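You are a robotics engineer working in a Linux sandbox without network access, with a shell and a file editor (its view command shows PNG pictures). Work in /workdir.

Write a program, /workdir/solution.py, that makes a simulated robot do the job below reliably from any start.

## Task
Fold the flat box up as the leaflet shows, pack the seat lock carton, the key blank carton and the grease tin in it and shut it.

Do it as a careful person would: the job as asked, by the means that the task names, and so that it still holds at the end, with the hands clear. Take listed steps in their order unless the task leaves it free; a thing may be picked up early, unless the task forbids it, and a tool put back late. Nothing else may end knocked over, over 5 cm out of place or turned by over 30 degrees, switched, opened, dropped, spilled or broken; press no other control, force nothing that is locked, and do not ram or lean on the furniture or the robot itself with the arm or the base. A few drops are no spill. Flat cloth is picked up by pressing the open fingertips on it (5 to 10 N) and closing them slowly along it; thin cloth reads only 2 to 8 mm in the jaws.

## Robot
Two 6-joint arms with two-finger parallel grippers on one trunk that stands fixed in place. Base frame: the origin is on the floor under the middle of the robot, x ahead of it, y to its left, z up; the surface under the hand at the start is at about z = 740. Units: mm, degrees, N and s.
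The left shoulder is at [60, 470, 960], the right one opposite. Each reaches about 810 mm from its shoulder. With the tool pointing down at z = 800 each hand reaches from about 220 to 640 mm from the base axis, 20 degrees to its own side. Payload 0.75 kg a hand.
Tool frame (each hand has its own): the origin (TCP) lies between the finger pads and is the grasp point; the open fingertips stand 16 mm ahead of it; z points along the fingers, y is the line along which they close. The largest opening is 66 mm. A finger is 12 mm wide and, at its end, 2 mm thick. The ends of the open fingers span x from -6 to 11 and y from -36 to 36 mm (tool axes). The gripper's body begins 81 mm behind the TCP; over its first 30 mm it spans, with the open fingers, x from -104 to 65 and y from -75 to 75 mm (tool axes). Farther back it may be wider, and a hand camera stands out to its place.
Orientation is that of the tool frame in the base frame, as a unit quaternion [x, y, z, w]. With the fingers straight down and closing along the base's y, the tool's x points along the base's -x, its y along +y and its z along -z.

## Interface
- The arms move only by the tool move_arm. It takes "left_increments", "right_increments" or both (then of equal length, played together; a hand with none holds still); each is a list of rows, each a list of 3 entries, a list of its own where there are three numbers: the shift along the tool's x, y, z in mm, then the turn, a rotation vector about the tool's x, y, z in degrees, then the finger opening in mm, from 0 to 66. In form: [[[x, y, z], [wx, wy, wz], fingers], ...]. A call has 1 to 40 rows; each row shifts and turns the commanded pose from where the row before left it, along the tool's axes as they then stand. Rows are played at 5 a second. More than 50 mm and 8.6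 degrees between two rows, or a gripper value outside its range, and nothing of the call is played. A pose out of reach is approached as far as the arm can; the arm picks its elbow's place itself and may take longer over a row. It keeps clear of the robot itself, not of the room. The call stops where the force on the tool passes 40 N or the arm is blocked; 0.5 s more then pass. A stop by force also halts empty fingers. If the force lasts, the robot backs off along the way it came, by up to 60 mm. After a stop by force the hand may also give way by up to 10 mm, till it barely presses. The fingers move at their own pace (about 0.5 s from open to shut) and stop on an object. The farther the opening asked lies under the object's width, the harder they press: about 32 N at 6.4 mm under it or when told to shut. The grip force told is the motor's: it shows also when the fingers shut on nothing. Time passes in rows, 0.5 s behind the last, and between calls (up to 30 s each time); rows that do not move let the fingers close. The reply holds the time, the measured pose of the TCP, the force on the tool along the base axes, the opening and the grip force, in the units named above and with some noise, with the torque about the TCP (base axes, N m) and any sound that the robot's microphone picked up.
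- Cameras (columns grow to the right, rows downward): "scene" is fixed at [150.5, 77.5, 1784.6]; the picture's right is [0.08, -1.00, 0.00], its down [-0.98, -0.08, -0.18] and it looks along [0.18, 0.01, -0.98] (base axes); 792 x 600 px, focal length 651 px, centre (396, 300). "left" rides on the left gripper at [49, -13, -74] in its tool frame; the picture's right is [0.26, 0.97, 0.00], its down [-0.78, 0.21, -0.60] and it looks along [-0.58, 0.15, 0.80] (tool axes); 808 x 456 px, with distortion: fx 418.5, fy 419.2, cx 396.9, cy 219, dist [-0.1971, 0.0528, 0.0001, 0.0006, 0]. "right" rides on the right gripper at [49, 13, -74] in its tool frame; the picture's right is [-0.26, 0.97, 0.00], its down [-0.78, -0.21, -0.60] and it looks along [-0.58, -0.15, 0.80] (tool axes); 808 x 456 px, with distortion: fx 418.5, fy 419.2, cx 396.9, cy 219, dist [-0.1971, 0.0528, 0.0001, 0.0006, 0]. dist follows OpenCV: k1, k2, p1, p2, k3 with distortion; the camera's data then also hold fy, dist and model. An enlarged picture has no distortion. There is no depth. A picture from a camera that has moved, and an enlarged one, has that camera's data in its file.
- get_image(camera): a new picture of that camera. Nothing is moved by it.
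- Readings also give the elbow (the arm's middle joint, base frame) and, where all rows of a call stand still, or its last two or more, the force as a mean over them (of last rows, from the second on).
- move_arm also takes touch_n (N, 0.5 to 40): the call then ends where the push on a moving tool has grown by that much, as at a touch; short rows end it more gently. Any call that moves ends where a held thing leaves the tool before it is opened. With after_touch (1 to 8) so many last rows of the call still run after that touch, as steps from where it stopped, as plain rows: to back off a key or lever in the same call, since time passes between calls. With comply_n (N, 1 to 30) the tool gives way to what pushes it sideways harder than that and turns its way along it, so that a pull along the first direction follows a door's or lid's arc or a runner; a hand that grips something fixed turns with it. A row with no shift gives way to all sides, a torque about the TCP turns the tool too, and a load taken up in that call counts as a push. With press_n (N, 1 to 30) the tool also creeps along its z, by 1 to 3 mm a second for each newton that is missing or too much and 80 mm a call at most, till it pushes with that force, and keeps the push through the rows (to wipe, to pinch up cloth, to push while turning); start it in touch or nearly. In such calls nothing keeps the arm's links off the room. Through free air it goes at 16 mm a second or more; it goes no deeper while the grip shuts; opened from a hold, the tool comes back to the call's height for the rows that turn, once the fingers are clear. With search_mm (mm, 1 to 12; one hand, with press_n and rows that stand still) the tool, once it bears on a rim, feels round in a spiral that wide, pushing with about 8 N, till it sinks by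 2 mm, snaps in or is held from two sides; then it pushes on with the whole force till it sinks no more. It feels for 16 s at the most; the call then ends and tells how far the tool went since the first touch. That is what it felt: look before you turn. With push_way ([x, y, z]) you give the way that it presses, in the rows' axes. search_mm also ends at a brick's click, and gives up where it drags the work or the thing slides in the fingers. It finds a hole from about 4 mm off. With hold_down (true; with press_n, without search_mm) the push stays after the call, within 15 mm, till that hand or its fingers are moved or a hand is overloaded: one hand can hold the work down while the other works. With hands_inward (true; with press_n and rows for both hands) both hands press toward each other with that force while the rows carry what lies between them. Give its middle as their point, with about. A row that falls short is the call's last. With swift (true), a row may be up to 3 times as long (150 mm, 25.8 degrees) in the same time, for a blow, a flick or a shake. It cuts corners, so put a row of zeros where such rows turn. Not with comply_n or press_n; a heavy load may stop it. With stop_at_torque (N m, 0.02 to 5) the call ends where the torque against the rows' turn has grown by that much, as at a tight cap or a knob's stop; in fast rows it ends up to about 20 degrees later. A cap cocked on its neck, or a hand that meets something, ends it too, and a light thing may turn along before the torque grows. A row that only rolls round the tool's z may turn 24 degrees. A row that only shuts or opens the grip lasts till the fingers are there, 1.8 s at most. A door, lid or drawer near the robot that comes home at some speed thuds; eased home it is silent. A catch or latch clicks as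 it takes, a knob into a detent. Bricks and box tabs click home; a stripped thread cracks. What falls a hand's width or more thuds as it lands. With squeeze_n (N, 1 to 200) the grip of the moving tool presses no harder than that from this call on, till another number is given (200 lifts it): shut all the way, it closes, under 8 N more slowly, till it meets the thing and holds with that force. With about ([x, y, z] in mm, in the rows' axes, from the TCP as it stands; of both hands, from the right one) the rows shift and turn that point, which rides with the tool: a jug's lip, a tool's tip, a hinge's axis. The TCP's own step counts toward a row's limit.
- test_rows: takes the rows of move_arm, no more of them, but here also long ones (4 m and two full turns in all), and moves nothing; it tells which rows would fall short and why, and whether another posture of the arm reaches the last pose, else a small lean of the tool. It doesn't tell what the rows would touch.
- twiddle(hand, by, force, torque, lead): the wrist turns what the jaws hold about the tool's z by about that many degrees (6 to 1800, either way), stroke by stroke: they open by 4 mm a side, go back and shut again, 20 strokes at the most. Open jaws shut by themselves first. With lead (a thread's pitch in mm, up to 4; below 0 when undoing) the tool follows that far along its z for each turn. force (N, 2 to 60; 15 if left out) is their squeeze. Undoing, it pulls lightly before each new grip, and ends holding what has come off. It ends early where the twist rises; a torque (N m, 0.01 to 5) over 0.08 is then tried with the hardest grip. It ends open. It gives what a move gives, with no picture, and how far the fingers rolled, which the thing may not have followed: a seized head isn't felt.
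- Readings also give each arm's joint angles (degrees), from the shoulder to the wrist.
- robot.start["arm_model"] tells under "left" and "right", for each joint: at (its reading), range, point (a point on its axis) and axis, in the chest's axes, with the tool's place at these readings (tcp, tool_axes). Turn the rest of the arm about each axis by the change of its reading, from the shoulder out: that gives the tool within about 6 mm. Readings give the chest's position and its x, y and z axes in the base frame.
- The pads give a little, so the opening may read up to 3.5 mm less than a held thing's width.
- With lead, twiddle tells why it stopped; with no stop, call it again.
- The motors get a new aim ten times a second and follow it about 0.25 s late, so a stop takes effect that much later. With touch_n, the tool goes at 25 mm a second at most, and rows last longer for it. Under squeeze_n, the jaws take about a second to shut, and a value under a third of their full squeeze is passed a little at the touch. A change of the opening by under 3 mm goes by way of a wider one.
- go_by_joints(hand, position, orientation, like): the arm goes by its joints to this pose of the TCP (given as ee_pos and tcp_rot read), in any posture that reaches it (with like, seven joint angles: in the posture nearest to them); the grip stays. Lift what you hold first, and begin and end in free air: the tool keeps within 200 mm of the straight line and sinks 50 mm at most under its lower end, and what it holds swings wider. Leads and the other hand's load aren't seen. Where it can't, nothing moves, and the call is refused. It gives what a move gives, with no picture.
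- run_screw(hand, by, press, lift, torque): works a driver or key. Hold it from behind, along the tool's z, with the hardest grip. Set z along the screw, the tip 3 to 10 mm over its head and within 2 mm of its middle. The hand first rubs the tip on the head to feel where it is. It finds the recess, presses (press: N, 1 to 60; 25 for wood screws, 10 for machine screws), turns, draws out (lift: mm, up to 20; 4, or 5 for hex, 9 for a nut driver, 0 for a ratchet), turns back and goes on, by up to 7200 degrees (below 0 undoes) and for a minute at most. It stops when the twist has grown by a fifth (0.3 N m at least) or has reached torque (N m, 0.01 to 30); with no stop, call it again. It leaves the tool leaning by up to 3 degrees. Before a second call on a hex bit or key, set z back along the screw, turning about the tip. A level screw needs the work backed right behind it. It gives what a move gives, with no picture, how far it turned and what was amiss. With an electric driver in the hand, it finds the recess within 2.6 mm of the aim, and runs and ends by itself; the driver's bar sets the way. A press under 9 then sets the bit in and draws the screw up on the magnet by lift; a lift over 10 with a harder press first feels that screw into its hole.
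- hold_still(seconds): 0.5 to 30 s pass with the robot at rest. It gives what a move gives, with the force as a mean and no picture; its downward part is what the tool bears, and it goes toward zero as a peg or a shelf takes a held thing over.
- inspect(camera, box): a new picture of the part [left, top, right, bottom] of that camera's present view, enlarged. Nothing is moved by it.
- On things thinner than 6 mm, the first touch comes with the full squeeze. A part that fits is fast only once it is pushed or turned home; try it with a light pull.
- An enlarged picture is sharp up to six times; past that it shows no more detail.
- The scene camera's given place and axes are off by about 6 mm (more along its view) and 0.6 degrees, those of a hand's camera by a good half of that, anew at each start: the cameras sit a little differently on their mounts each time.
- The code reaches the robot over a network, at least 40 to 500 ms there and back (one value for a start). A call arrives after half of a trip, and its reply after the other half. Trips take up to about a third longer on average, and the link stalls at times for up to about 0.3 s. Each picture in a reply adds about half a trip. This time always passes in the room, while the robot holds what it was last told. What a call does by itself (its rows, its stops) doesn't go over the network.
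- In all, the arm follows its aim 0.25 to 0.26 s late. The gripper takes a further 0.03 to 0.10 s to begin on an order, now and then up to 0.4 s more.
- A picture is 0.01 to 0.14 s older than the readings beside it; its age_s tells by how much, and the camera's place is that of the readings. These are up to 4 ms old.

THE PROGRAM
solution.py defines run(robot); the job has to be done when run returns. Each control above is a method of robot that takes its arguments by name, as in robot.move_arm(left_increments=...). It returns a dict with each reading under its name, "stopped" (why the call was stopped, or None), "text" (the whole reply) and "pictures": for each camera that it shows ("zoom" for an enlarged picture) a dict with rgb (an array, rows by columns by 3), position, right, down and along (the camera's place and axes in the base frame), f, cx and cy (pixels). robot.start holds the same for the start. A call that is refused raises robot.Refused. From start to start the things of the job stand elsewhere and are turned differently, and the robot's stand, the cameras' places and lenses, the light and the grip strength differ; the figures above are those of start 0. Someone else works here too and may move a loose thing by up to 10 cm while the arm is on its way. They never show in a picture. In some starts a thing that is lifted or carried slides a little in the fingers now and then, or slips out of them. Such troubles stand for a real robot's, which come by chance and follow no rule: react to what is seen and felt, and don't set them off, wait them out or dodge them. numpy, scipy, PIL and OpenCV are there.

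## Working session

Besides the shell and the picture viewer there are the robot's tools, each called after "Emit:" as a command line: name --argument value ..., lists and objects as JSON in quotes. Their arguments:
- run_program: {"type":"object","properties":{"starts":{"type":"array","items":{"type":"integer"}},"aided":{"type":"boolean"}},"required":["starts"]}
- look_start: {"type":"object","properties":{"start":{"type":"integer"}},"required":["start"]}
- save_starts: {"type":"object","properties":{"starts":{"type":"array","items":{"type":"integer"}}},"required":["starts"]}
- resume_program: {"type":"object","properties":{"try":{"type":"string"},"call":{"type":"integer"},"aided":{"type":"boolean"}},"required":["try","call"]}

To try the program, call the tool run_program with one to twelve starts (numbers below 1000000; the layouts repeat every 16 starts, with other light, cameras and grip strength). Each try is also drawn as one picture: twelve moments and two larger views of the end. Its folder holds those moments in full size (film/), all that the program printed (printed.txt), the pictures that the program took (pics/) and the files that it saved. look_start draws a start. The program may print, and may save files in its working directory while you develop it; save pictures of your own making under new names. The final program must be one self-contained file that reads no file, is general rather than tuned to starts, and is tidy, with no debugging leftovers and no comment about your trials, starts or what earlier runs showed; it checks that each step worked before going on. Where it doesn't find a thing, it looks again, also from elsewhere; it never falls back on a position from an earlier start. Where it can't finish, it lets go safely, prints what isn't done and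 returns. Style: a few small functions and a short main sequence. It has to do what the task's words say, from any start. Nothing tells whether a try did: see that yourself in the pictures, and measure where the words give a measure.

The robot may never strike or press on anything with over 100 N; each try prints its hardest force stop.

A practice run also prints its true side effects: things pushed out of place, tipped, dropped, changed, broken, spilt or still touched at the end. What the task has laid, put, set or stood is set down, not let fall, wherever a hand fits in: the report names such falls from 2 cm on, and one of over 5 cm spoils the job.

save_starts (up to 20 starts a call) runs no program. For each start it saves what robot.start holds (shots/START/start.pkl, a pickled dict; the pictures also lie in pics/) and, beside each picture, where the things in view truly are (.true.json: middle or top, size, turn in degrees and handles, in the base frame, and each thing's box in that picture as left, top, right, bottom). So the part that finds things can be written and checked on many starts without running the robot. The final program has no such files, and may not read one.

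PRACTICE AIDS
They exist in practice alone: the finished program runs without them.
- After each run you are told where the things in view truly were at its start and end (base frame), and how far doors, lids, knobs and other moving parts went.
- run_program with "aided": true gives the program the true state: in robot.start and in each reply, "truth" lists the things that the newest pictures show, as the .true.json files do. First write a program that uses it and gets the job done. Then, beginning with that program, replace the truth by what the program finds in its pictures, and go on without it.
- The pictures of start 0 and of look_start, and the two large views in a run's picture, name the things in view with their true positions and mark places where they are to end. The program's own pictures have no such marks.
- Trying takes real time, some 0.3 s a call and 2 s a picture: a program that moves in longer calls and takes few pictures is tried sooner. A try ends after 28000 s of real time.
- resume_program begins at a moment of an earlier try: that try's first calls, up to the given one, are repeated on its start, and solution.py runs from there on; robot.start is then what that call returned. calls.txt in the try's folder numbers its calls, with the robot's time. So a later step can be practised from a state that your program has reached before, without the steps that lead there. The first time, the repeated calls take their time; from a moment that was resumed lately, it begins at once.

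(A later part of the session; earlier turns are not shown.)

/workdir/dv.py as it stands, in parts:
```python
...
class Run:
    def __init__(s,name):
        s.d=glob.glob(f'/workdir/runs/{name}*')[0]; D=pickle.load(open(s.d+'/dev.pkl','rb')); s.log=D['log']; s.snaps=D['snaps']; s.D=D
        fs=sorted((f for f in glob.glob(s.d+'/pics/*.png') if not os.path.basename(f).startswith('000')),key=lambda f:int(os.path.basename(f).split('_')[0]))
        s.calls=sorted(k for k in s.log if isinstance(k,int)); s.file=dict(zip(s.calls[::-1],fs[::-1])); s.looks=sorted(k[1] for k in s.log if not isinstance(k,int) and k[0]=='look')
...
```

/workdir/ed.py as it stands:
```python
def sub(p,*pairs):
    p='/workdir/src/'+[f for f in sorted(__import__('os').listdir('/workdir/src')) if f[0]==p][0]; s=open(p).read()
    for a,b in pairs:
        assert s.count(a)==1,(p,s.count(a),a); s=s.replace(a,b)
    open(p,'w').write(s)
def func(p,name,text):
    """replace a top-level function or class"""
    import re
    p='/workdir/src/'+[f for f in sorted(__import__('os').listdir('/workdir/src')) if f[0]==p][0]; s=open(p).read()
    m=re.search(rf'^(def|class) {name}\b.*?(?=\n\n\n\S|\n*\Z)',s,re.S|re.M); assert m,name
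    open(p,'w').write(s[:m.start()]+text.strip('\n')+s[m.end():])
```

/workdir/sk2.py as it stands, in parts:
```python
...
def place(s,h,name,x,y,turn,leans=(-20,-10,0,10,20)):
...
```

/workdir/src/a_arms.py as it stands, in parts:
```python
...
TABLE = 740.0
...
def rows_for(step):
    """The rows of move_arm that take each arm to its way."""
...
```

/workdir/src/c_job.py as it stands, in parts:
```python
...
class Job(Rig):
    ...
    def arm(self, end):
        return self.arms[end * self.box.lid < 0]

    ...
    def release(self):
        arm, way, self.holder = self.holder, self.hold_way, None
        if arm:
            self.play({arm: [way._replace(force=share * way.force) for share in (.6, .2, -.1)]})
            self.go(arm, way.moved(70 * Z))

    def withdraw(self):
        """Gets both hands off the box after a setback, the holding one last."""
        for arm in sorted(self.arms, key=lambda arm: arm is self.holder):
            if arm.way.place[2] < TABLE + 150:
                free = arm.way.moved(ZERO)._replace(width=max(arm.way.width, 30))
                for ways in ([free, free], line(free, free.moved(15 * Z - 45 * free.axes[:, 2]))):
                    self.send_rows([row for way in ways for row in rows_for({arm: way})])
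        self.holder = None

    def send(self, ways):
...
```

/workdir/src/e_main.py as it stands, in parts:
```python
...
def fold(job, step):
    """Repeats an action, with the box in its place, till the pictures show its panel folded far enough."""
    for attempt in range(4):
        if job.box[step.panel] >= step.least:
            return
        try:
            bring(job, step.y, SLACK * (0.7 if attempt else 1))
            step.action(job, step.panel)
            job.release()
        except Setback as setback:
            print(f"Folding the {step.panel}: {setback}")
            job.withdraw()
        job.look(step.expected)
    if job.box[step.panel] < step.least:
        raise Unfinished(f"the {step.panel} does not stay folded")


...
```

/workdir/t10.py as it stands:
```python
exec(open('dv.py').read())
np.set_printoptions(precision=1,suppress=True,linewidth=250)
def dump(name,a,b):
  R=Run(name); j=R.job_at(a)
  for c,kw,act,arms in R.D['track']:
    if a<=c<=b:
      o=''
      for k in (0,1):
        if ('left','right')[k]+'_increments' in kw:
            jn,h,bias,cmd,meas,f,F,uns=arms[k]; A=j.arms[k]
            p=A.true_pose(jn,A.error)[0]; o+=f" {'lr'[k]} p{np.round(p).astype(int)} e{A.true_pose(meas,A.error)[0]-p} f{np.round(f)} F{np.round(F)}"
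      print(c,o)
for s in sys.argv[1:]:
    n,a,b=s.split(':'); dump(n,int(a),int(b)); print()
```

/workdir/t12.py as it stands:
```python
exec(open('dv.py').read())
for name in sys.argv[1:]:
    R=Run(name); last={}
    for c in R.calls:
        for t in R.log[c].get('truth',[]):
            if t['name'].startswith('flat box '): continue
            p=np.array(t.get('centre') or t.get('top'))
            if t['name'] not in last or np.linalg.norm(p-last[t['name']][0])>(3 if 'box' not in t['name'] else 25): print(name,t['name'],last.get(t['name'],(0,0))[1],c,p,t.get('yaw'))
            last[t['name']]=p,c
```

```bash
cd /workdir; grep -v -e bring -e room runs/061_start3/log.txt | sed -E 's/err\([^)]*\)//; s/; the commanded pose.*//' | cut -c1-200 | tail -n +5
```

```text
== 279 raise_side far side
== 279 raise_side near side
== 279 turn_ear far back ear
== 279 turn_ear near back ear
== 279 turn_ear far front ear
== 279 turn_ear near front ear
== 279 curl_front top
      293  l e[ 3.1 -0.4  1.2] F[-1.  0. 21.] w0/24 | (395,14,-0.6) top9 inner8 FS66 FFE74 FBE88 NS72 NFE73 NBE89
      295  r e[-0.8  1.7 -0.6] F[  1.  -3. -11.] w41/2 l e[ 3.  -0.4  1.3] F[ 3. -4. 16.] w0/24 | (395,14,-0.6) top34 inner14 FS66 FFE74 FBE88 NS72 NFE73 NBE89
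      297  r e[0.7 1.  0. ] F[-6. -6.  6.] w23/0 l e[ 2.9 -0.2  1.3] F[ 6. -5. 14.] w0/24 | (395,15,-0.6) top110 inner11 FS66 FFE74 FBE88 NS72 NFE73 NBE89
      299  r e[-0.3 -0.2 -2.6] F[ 6.  4. -6.] w39/0 l e[ 2.9 -0.3  1.3] F[ 4. -5. 16.] w0/25 | (395,14,-0.7) top55 FS66 FFE74 FBE88 NS72 NFE73 NBE89
      301  l e[ 3.  -0.5  1.5] F[-3.  3.  2.] w0/24 | (395,14,-0.6) top55 FS66 FFE74 FBE88 NS72 NFE73 NBE89
  look 306  (395,14,-0.5)  top55 FBE88 NFE73 NBE89
== 306 raise_front front
      310  l e[-0.4 -2.2  0.8] F[-3.  4. 20.] w0/23 | (395,13,-0.5) top54 FS66 FFE74 FBE88 NS72 NFE73 NBE89
  look 312 hold (395,13,-0.5)  top54 FS66 FFE74 FBE88 NS72 NFE73 NBE89
      316  r e[0.8 1.2 1.4] F[-6. -5.  3.] w66/0 l e[-0.4 -2.3  0.8] F[-1.  1. 17.] w0/23 | (395,13,-0.6) top54 FS66 FFE74 FBE88 NS72 NFE73 NBE89
      318  r e[  5.6 -11.6  -4.5] F[ -2.  -9. -10.] w66/0 l e[ 0.1 -1.1  0.7] F[ 1.  3. 20.] w0/23 | (396,14,0.0) front16 top54 FS66 FFE74 FBE88 NS72 NFE73 NBE89
      320  r e[ 8.5  1.3 10.9] F[ -6. -11.  11.] w66/0 l e[1.4 0.2 0.8] F[ 2.  2. 18.] w0/23 | (398,16,1.0) front98 top42 FS68 FFE118 FBE88 NS69 NFE120 NBE89
      322  r e[-0.3 -0.2  3.5] F[ 1.  3. -6.] w66/0 l e[1.3 0.  0.9] F[-2.  2. 21.] w0/23 | (398,16,1.0) front48 top44 FS67 FFE74 FBE88 NS68 NFE73 NBE89
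      324  l e[ 1.9 -2.4  2.5] F[1. 0. 0.] w0/24 | (398,15,1.0) front48 top44 FS67 FFE74 FBE88 NS68 NFE73 NBE89
  look 329  (398,15,0.9)  front48 top44 FBE88 NFE73 NBE89
== 329 lock_front front
  look 336  (398,15,0.9)  front48 top44 FBE88 NFE73 NBE89
  drag 336 [400.2  12.7] 1 left
  look 346  (386,9,-0.3)  front45 top44 FFE74 NFE73 NBE89
      350  l e[ 0.9 -1.1  0.1] F[-4.  3.  7.] w66/0 | (386,9,-0.3) front45 top44 FS67 FFE74 FBE88 NS75 NFE73 NBE88
      352  l e[-3.  -2.5 -0.8] F[-7.  4. 10.] w66/0 | (387,9,-0.4) front45 top44 FS67 FFE74 FBE88 NS92 NFE88 NBE87
      354  l e[-1.6 -3.1  2.2] F[-8.  4. 13.] w66/0 | (388,9,-0.6) front45 top44 FS67 FFE74 FBE89 NS92 NFE88 NBE89
      356  l e[ 3.  -0.7  2.7] F[ 4. -1. 11.] w46/0 | (388,9,-0.6) front44 top44 FS85 FFE81 FBE86 NS86 NFE82 NBE91
      358  l e[ 1.7 -2.6  4.3] F[-4.  4. 14.] w28/0 | (388,9,-0.6) front42 top44 FS90 FFE86 FBE92 NS90 NFE87 NBE95
  look 360 hold (388,9,-0.6)  front42 top44 FS90 FFE86 FBE92/103 NS90/95 NFE87 NBE95/91
      364  r e[-0.3 -0.3 -2.3] F[-7. -6.  2.] w45/0 l e[ 1.4 -3.6  4.4] F[-2.  3. 13.] w28/0 | (388,9,-0.6) front82 top75 inner3 FS90 FFE89 FBE94 NS90 NFE89 NBE96
      366  r e[ 0.6 -1.7 -2.6] F[-7. -9.  4.] w45/0 l e[ 1.5 -3.7  4.4] F[-3.  2. 13.] w28/0 | (388,9,-0.6) front90 top94 inner5 FS90 FFE90 FBE94 NS90 NFE90 NBE96
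      368  r e[ 2.8 -1.6  1.3] F[ -9. -10.   9.] w35/1 | (388,9,-0.6) front90 top98 inner25 FS90 FFE90 FBE94 NS91 NFE90 NBE96
      370  r e[ 3.  -0.9 -2.2] F[6. 9. 8.] w27/2 | (388,10,-0.3) front90 top98 inner58 FS90 FFE90 FBE96 NS91 NFE90 NBE98
      372  r e[-2.3  0.7  0.1] F[-3. -3. 25.] w26/12 | (388,10,-0.3) front89 top94 inner66 FS90 FFE90 FBE96 NS91 NFE90 NBE98
      374  r e[-2.3  0.4  0.2] F[ 7. 11.  1.] w18/5 | (388,11,-0.3) front89 top76 inner94 FS90 FFE90 FBE97 NS91 NFE90 NBE99
  NOTE 375 stopped in row 2 (right hand): the held thing left the tool
  NOTE 376 heard: click, click
      377  l e[2.  1.9 3.6] F[ 6. -4.  2.] w29/0 r e[-1.   1.5  0.3] F[-8. -8. 10.] w9/13 | (389,14,-0.0) front90 top81 inner100 FS91 FFE90 FBE94 NS91 NFE90 NBE95
      378  r e[-1.   1.5  0.3] F[-8. -8. 10.] w9/13 | (389,14,-0.0) front90 top81 inner100 FS91 FFE90 FBE94 NS91 NFE90 NBE95
      380  r e[-1.1  2.7  0.6] F[ 3.  5. -2.] w9/24 | (389,13,-0.0) front90 top81 inner100 FS91 FFE90 FBE92 NS91 NFE90 NBE94
      382  r e[-1.3  2.9  0.2] F[ 9. 12. -1.] w11/1 | (389,13,-0.0) front90 top81 inner98 FS91 FFE90 FBE92 NS91 NFE90 NBE93
      384  r e[-1.   0.2 -0. ] F[-6. -6. 11.] w16/0 | (389,13,-0.2) front90 top81 inner98 FS91 FFE90 FBE91 NS91 NFE90 NBE93
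      388  l e[1.7 2.3 3.8] F[-2.  3.  1.] w29/0 | (389,16,0.5) front90 top82 inner98 FS91 FFE90 FBE95 NS91 NFE90 NBE96
  look 395  (389,16,0.3)  front90 top82/92 inner98/94 FBE88/102 NFE90/87 NBE90
PRINT 395 Not done (dev stop): the seat lock carton is not packed, the key blank carton is not packed, the grease tin is not packed, the lid is not shut
```

```bash
cd /workdir; cp -r src src_061; for s in 10 14 1; do echo "=== $s"; awk '/== .* crease_wing far/{p=1} /== .* raise_back/{exit} p{print}' runs/059_start$s/log.txt | grep -v -e bring -e room -e 'stops so' | sed -E 's/err\([^)]*\)//; s/ (FS|FFE|FBE|NS|NFE|NBE|top|inner|front)[0-9/]+//g; s/; the commanded pose.*//' | cut -c1-170; done; python3 t12.py 059_start1
```

```text
=== 10
== 425 crease_wing far wing
  look 432  (390,-11,-0.7) 
  drag 432 [398.   -9.6] -1 left
  look 442  (385,113,-0.3) 
  look 447 hold (385,113,-0.2) 
  look 463  (386,112,-1.3)  FW92
== 463 crease_wing near wing
  look 468 hold (386,112,-1.3)  FW92
  look 484  (387,114,-2.1)  FW92 NW92
== 484 crease_flap flap
  look 489 hold (388,113,-1.8)  FW92 NW92
  slip 496
PRINT 499 Folding the flap: the finger slips off the card's edge
  look 507  (386,123,-1.6)  flap4 FW92 NW92
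  look 512 hold (386,123,-1.5)  flap4 FW92 NW92
  look 528  (386,123,-1.3)  flap52 FW92 NW92
=== 14
== 553 crease_wing far wing
  look 560  (387,-11,0.0) 
  drag 560 [392.6 -12. ] 0 left
  look 570  (384,113,-0.3) 
  look 575 hold (383,113,-0.2) 
  look 591  (384,113,-1.1) 
== 591 crease_wing near wing
  look 596 hold (384,113,-1.1)  FW91
  slip 603
PRINT 606 Folding the near wing: the finger slips off the card's edge
  look 614  (383,126,-1.0)  NW11/0
  look 619 hold (383,124,-1.1)  FW91 NW11/0
  look 635  (384,126,-1.1)  NW90
== 635 crease_flap flap
  look 640 hold (385,124,-0.8)  FW91 NW90
  slip 647
  look 661  (384,127,-0.0)  flap50 NW90/108
=== 1
== 400 crease_wing far wing
  look 407  (392,1,0.7) 
  drag 407 [397.    2.2] 1 right
  look 417  (386,-115,0.7) 
  look 422 hold (386,-115,0.8) 
  look 438  (386,-114,1.7) 
== 438 crease_wing near wing
  look 443 hold (386,-114,1.6)  FW92
  look 459  (388,-115,1.8)  FW92 NW92
== 459 crease_flap flap
  look 464 hold (388,-115,1.9)  FW92 NW92
  look 480  (387,-116,1.3)  flap46 FW92 NW92
059_start1 flat box 0 4 [391.  48. 741.] 150.0
059_start1 seat lock carton 0 4 [ 327. -332.  751.] -78.0
059_start1 key blank carton 0 4 [ 519. -115.  749.] -72.0
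059_start1 grease tin 0 4 [518. 287. 750.] -100.0
059_start1 seat lock carton 57 67 [ 534. -307.  751.] 0.0
059_start1 box leaflet 0 71 [719.  -7. 873.] -89.0
059_start1 key blank carton 71 81 [ 438. -364.  749.] -179.0
059_start1 flat box 88 96 [392.   4. 741.] 163.0
059_start1 flat box 560 568 [384. 113. 742.] 180.0
059_start1 flat box 668 676 [386.   6. 742.] -179.0
059_start1 seat lock carton 706 716 [385. -35. 754.] -1.0
059_start1 key blank carton 723 733 [417.  24. 752.] -179.0
059_start1 key blank carton 740 750 [420.  23. 752.] 180.0
059_start1 grease tin 740 750 [349.  25. 753.] -100.0
059_start1 flat box 761 769 [384. 113. 741.] 179.0
059_start1 seat lock carton 761 769 [381.  71. 754.] -4.0
059_start1 key blank carton 761 769 [420. 126. 752.] 179.0
059_start1 grease tin 761 769 [349. 129. 753.] -100.0
```

```bash
cd /workdir; sed -i "s|s.d=glob.glob(f'/workdir/runs/{name}\*')\[0\]|s.d=sorted(glob.glob(f'/workdir/runs/{name}*'),key=len)[0]|" dv.py; sed -i "s|d=glob.glob(f'runs/{run}\*')\[0\]|d=sorted(glob.glob(f'runs/{run}*'),key=len)[0]|" build; python3 t10.py 059_start10:486:499 059_start10:513:518 059_start14:593:606 059_start14:641:651 059_start1:465:471| cut -c1-200; python3 t12.py 059_start1
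```

```text
486  l p[393 -30 763] e[-1.9 -0.6 -1.8] f[0. 0. 0.] F[-5.  7.  4.]
487  l p[393 -30 757] e[-1.1 -2.1 -0.1] f[  0.   0. -16.] F[ 3. -2. 23.]
490  r p[ 390 -163  870] e[0.1 1.  0.6] f[0. 0. 0.] F[-8. -6.  2.]
491  r p[ 390 -163  764] e[ 1.5  1.2 -0.4] f[0. 0. 0.] F[3. 1. 4.]
492  l p[393 -30 757] e[-1.  -1.9  0. ] f[ -0.  -8. -16.] F[-0.  9. 20.] r p[ 390 -157  759] e[1.  0.7 0.8] f[ 1. 17. -3.] F[-12. -26.   7.]
493  l p[393 -30 757] e[-1.1 -2.3  0.1] f[ -0.  -8. -16.] F[-3. 10. 18.] r p[ 390 -149  784] e[-17.8  31.6   4. ] f[ 0. 17. -7.] F[-1.  0. -8.]
494  l p[393 -30 757] e[-1.1 -2.2  0. ] f[  0.   0. -16.] F[ 2. -4. 17.] r p[ 390 -163  763] e[ 0.1 -1.1 -2.1] f[0. 0. 0.] F[-0.  0.  3.]
495  r p[ 390 -163  870] e[ 1.5 -0.6 -0.5] f[0. 0. 0.] F[-0. -1. -6.]
496  r p[ 390 -163  764] e[ 1.  -1.2 -0.1] f[0. 0. 0.] F[1. 2. 4.]
497  l p[393 -30 757] e[-0.6 -2.   0.3] f[ -0.  -9. -16.] F[ 2.  7. 18.] r p[ 390 -157  759] e[1.8 1.5 0.6] f[ 1. 18. -3.] F[-12. -26.   6.]
498  l p[393 -30 757] e[-0.6 -2.1  0.1] f[ -0.  -9. -16.] F[-0.  9. 17.] r p[ 390 -149  784] e[-20.6  34.8   4.1] f[ 1. 18. -8.] F[ 1.  0. -8.]
499  l p[393 -30 757] e[-0.6 -2.2 -0.1] f[  0.   0. -16.] F[ 4. -5. 18.] r p[ 390 -163  763] e[-0.   1.   0.7] f[0. 0. 0.] F[3. 2. 4.]

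513  r p[ 390 -152  870] e[ 1.1  1.8 -0.7] f[0. 0. 0.] F[-9. -7.  0.]
514  r p[ 390 -152  764] e[-0.8  0.6  0.1] f[0. 0. 0.] F[0. 2. 4.]
515  l p[393 -21 757] e[-0.8 -2.1  0.1] f[ -0.  -8. -16.] F[ 2.  5. 20.] r p[ 390 -146  759] e[-0.5  1.2  0.7] f[ 0. 17. -3.] F[ -8. -23.  11.]
516  l p[393 -21 757] e[-0.9 -2.7  0.2] f[ -0.  -8. -16.] F[-0.  8. 18.] r p[ 390 -138  784] e[-8.5 21.4  4.8] f[ 0. 17. -7.] F[-1. -4. -5.]
517  l p[393 -21 757] e[-0.9 -2.7 -0. ] f[  0.   0. -16.] F[ 0.  0. 19.] r p[ 390 -152  763] e[ 0.1  0.1 -0.7] f[0. 0. 0.] F[-2. -1.  4.]
518  l p[393 -21 757] e[-0.9 -2.7  0.1] f[ -0.  -4. -16.] F[-6.  9. 18.] r p[ 390 -146  759] e[-5.6 11.1  1.5] f[ 0.  8. -3.] F[-6. -9.  4.]

593  l p[424 -71 761] e[ 0.6 -1.2  4.1] f[0. 0. 0.] F[-8.  7.  8.]
594  l p[424 -71 755] e[-1.3 -1.2  1.6] f[  0.   0. -15.] F[-7.  7. 25.]
597  r p[292 -79 870] e[-1.8  0.  -0.9] f[0. 0. 0.] F[-4. -6.  2.]
598  r p[292 -79 766] e[-2.1 -2.3 -0.9] f[0. 0. 0.] F[-2. -2.  4.]
599  l p[424 -71 755] e[-1.3 -0.7  1.7] f[ -7.   0. -15.] F[10. -4. 19.] r p[298 -79 761] e[ 2.5 -1.7 -0.5] f[14. -0. -3.] F[-19.  -9.   7.]
600  l p[424 -71 755] e[-1.6 -0.5  1.8] f[ -7.   0. -15.] F[ 1.  2. 22.] r p[306 -79 786] e[ 35.2 -16.2   2. ] f[14. -0. -5.] F[ 1.  0. -8.]
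601  l p[424 -71 755] e[-1.5 -1.1  1.9] f[  0.   0. -15.] F[-3.  3. 20.] r p[292 -79 765] e[-1.4 -1.8 -0.5] f[0. 0. 0.] F[ 1. -0.  4.]
602  r p[292 -79 870] e[-2.9 -2.  -1. ] f[0. 0. 0.] F[-0. -0. -6.]
603  r p[292 -79 766] e[-2.3 -2.3 -2.1] f[0. 0. 0.] F[-0. -1.  5.]
604  l p[424 -71 755] e[-1.5 -0.4  1.7] f[ -8.   0. -15.] F[ 5.  0. 20.] r p[298 -79 761] e[ 2.8 -0.5 -0.5] f[15. -0. -3.] F[-21. -11.   8.]
605  l p[424 -71 755] e[-0.9  0.1  1.8] f[ -8.   0. -15.] F[ 3.  5. 24.] r p[306 -79 786] e[ 28.  -11.2   1. ] f[15. -0. -6.] F[ 1.  1. -6.]
606  l p[424 -71 755] e[-0.7 -0.4  2. ] f[  0.   0. -15.] F[-0.  1. 20.] r p[292 -79 765] e[ 0.4 -2.7 -0.4] f[0. 0. 0.] F[0. 0. 4.]

641  r p[ 388 -153  870] e[ 1.1  1.6 -0.1] f[0. 0. 0.] F[-6. -6.  1.]
642  r p[ 388 -153  764] e[-0.8  0.6  0.8] f[0. 0. 0.] F[1. 0. 4.]
643  l p[390 -19 757] e[ 1.3 -0.2  1.3] f[ -0.  -8. -16.] F[ 1.  8. 18.] r p[ 388 -147  759] e[-0.6  2.2 -0.9] f[ 0. 17. -3.] F[ -8. -22.   7.]
644  l p[390 -19 757] e[ 1.5 -0.4  1.3] f[ -0.  -8. -16.] F[-4. 12. 18.] r p[ 388 -139  784] e[-18.7  32.1   3.9] f[ 0. 17. -7.] F[ 0.  0. -6.]
645  l p[390 -19 757] e[ 1.6 -0.7  1.3] f[  0.   0. -16.] F[-2.  0. 18.] r p[ 388 -153  763] e[-0.4  0.4  0.9] f[0. 0. 0.] F[1. 2. 4.]
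646  r p[ 388 -153  870] e[ 1.6 -1.8  1.1] f[0. 0. 0.] F[ 1.  1. -6.]
647  r p[ 388 -153  764] e[ 0.5 -0.7 -1.3] f[0. 0. 0.] F[ 0. -1.  4.]
648  l p[390 -19 757] e[ 1.7 -0.4  1.6] f[ -0.  -9. -16.] F[ 2.  6. 19.] r p[ 388 -147  759] e[-0.2  3.7  1.1] f[ 0. 18. -3.] F[ -6. -22.   4.]
649  l p[390 -19 757] e[ 1.8 -0.5  1.3] f[ -0.  -9. -16.] F[-0.  9. 19.] r p[ 388 -139  784] e[-11.   25.2   3.5] f[ 0. 18. -8.] F[ 2. -4. -6.]
650  l p[390 -19 757] e[ 1.8 -0.8  1.3] f[  0.   0. -16.] F[ 2. -3. 17.] r p[ 388 -153  763] e[-0.6  1.3  0.2] f[0. 0. 0.] F[1. 2. 4.]
651  l p[390 -19 757] e[ 1.8 -0.7  1.3] f[ -0.  -4. -16.] F[ 0.  2. 18.] r p[ 388 -147  759] e[-6.5 13.7  1.4] f[ 0.  8. -3.] F[-2. -3.  2.]

465  l p[387 162 870] e[-0.  -0.9  0.1] f[0. 0. 0.] F[-7.  6.  0.]
466  l p[387 162 764] e[ 0.3 -1.4 -0.2] f[0. 0. 0.] F[ 2. -2.  4.]
467  l p[387 156 759] e[ 1.4 -2.4  2. ] f[  1. -17.  -3.] F[-14.  26.  12.] r p[391  30 757] e[ 0.5  1.4 -0.7] f[ -0.   8. -16.] F[ 2. -6. 16.]
468  l p[388 148 784] e[ 1.7 -0.6 -1.5] f[  1. -17.  -7.] F[-4. 18. -2.] r p[391  30 757] e[ 0.5  1.1 -0.7] f[ -0.   8. -16.] F[ 3. -4. 15.]
469  l p[387 162 763] e[ 2.   0.9 -0.4] f[0. 0. 0.] F[ 2. -3.  4.] r p[391  30 757] e[ 0.3  0.4 -0.7] f[  0.   0. -16.] F[ 5.  7. 15.]
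470  l p[387 156 759] e[-0.1 -5.4  1.7] f[ 0. -8. -3.] F[-4.  9.  7.] r p[391  30 757] e[ 0.3  0.3 -0.8] f[ -0.   4. -16.] F[ 4.  1. 16.]
471  l p[388 125 788] e[ 2.  -0.3  1.1] f[ 0. -3.  0.] F[-1.  2.  6.] r p[391  30 757] e[ 0.3 -0.2 -0.6] f[ -0.   1. -16.] F[-1. -2. 14.]

059_start1 flat box 0 4 [ 426. -125.  741.] 18.0
059_start1 seat lock carton 0 4 [ 430. -390.  751.] 62.0
059_start1 key blank carton 0 4 [ 536. -360.  749.] 70.0
059_start1 grease tin 0 4 [473. 241. 750.] -93.0
059_start1 box leaflet 0 40 [ 737. -174.  873.] -87.0
059_start1 grease tin 57 67 [509. 307. 750.] -93.0
059_start1 flat box 74 82 [402.   1. 741.] 7.0
059_start1 flat box 407 415 [ 386. -115.  742.] 1.0
059_start1 flat box 487 495 [386.  -3. 742.] 0.0
059_start1 seat lock carton 525 535 [388.  33. 754.] -179.0
059_start1 key blank carton 542 552 [417. -23. 752.] 3.0
059_start1 grease tin 559 567 [504. 363. 750.] -93.0
059_start1 key blank carton 574 585 [425. -25. 752.] 0.0
059_start1 grease tin 574 585 [352. -21. 753.] -92.0
059_start1 flat box 596 604 [ 387. -114.  741.] 1.0
059_start1 seat lock carton 596 604 [394. -73. 754.] -178.0
059_start1 key blank carton 596 604 [ 431. -132.  752.] 1.0
059_start1 grease tin 596 604 [ 358. -129.  753.] -92.0
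059_start1 key blank carton 631 633 [ 430. -136.  752.] 1.0
```

```bash
cd /workdir; PYTHONPATH=. python3 - <<'E'
from ed import *
sub('c',('''        for arm in sorted(self.arms, key=lambda arm: arm is self.holder):
            if arm.way.place[2] < TABLE + 150:
''','''        for arm in self.arms:
            if arm is not self.holder and arm.way.place[2] < TABLE + 150:
'''),('''rows_for({arm: way})])
        self.holder = None
''','''rows_for({arm: way})])
        self.release()
'''))
sub('e',("for attempt in range(4):","for attempt in range(5):"))
E
./build dev
```

```text
(no output)
```

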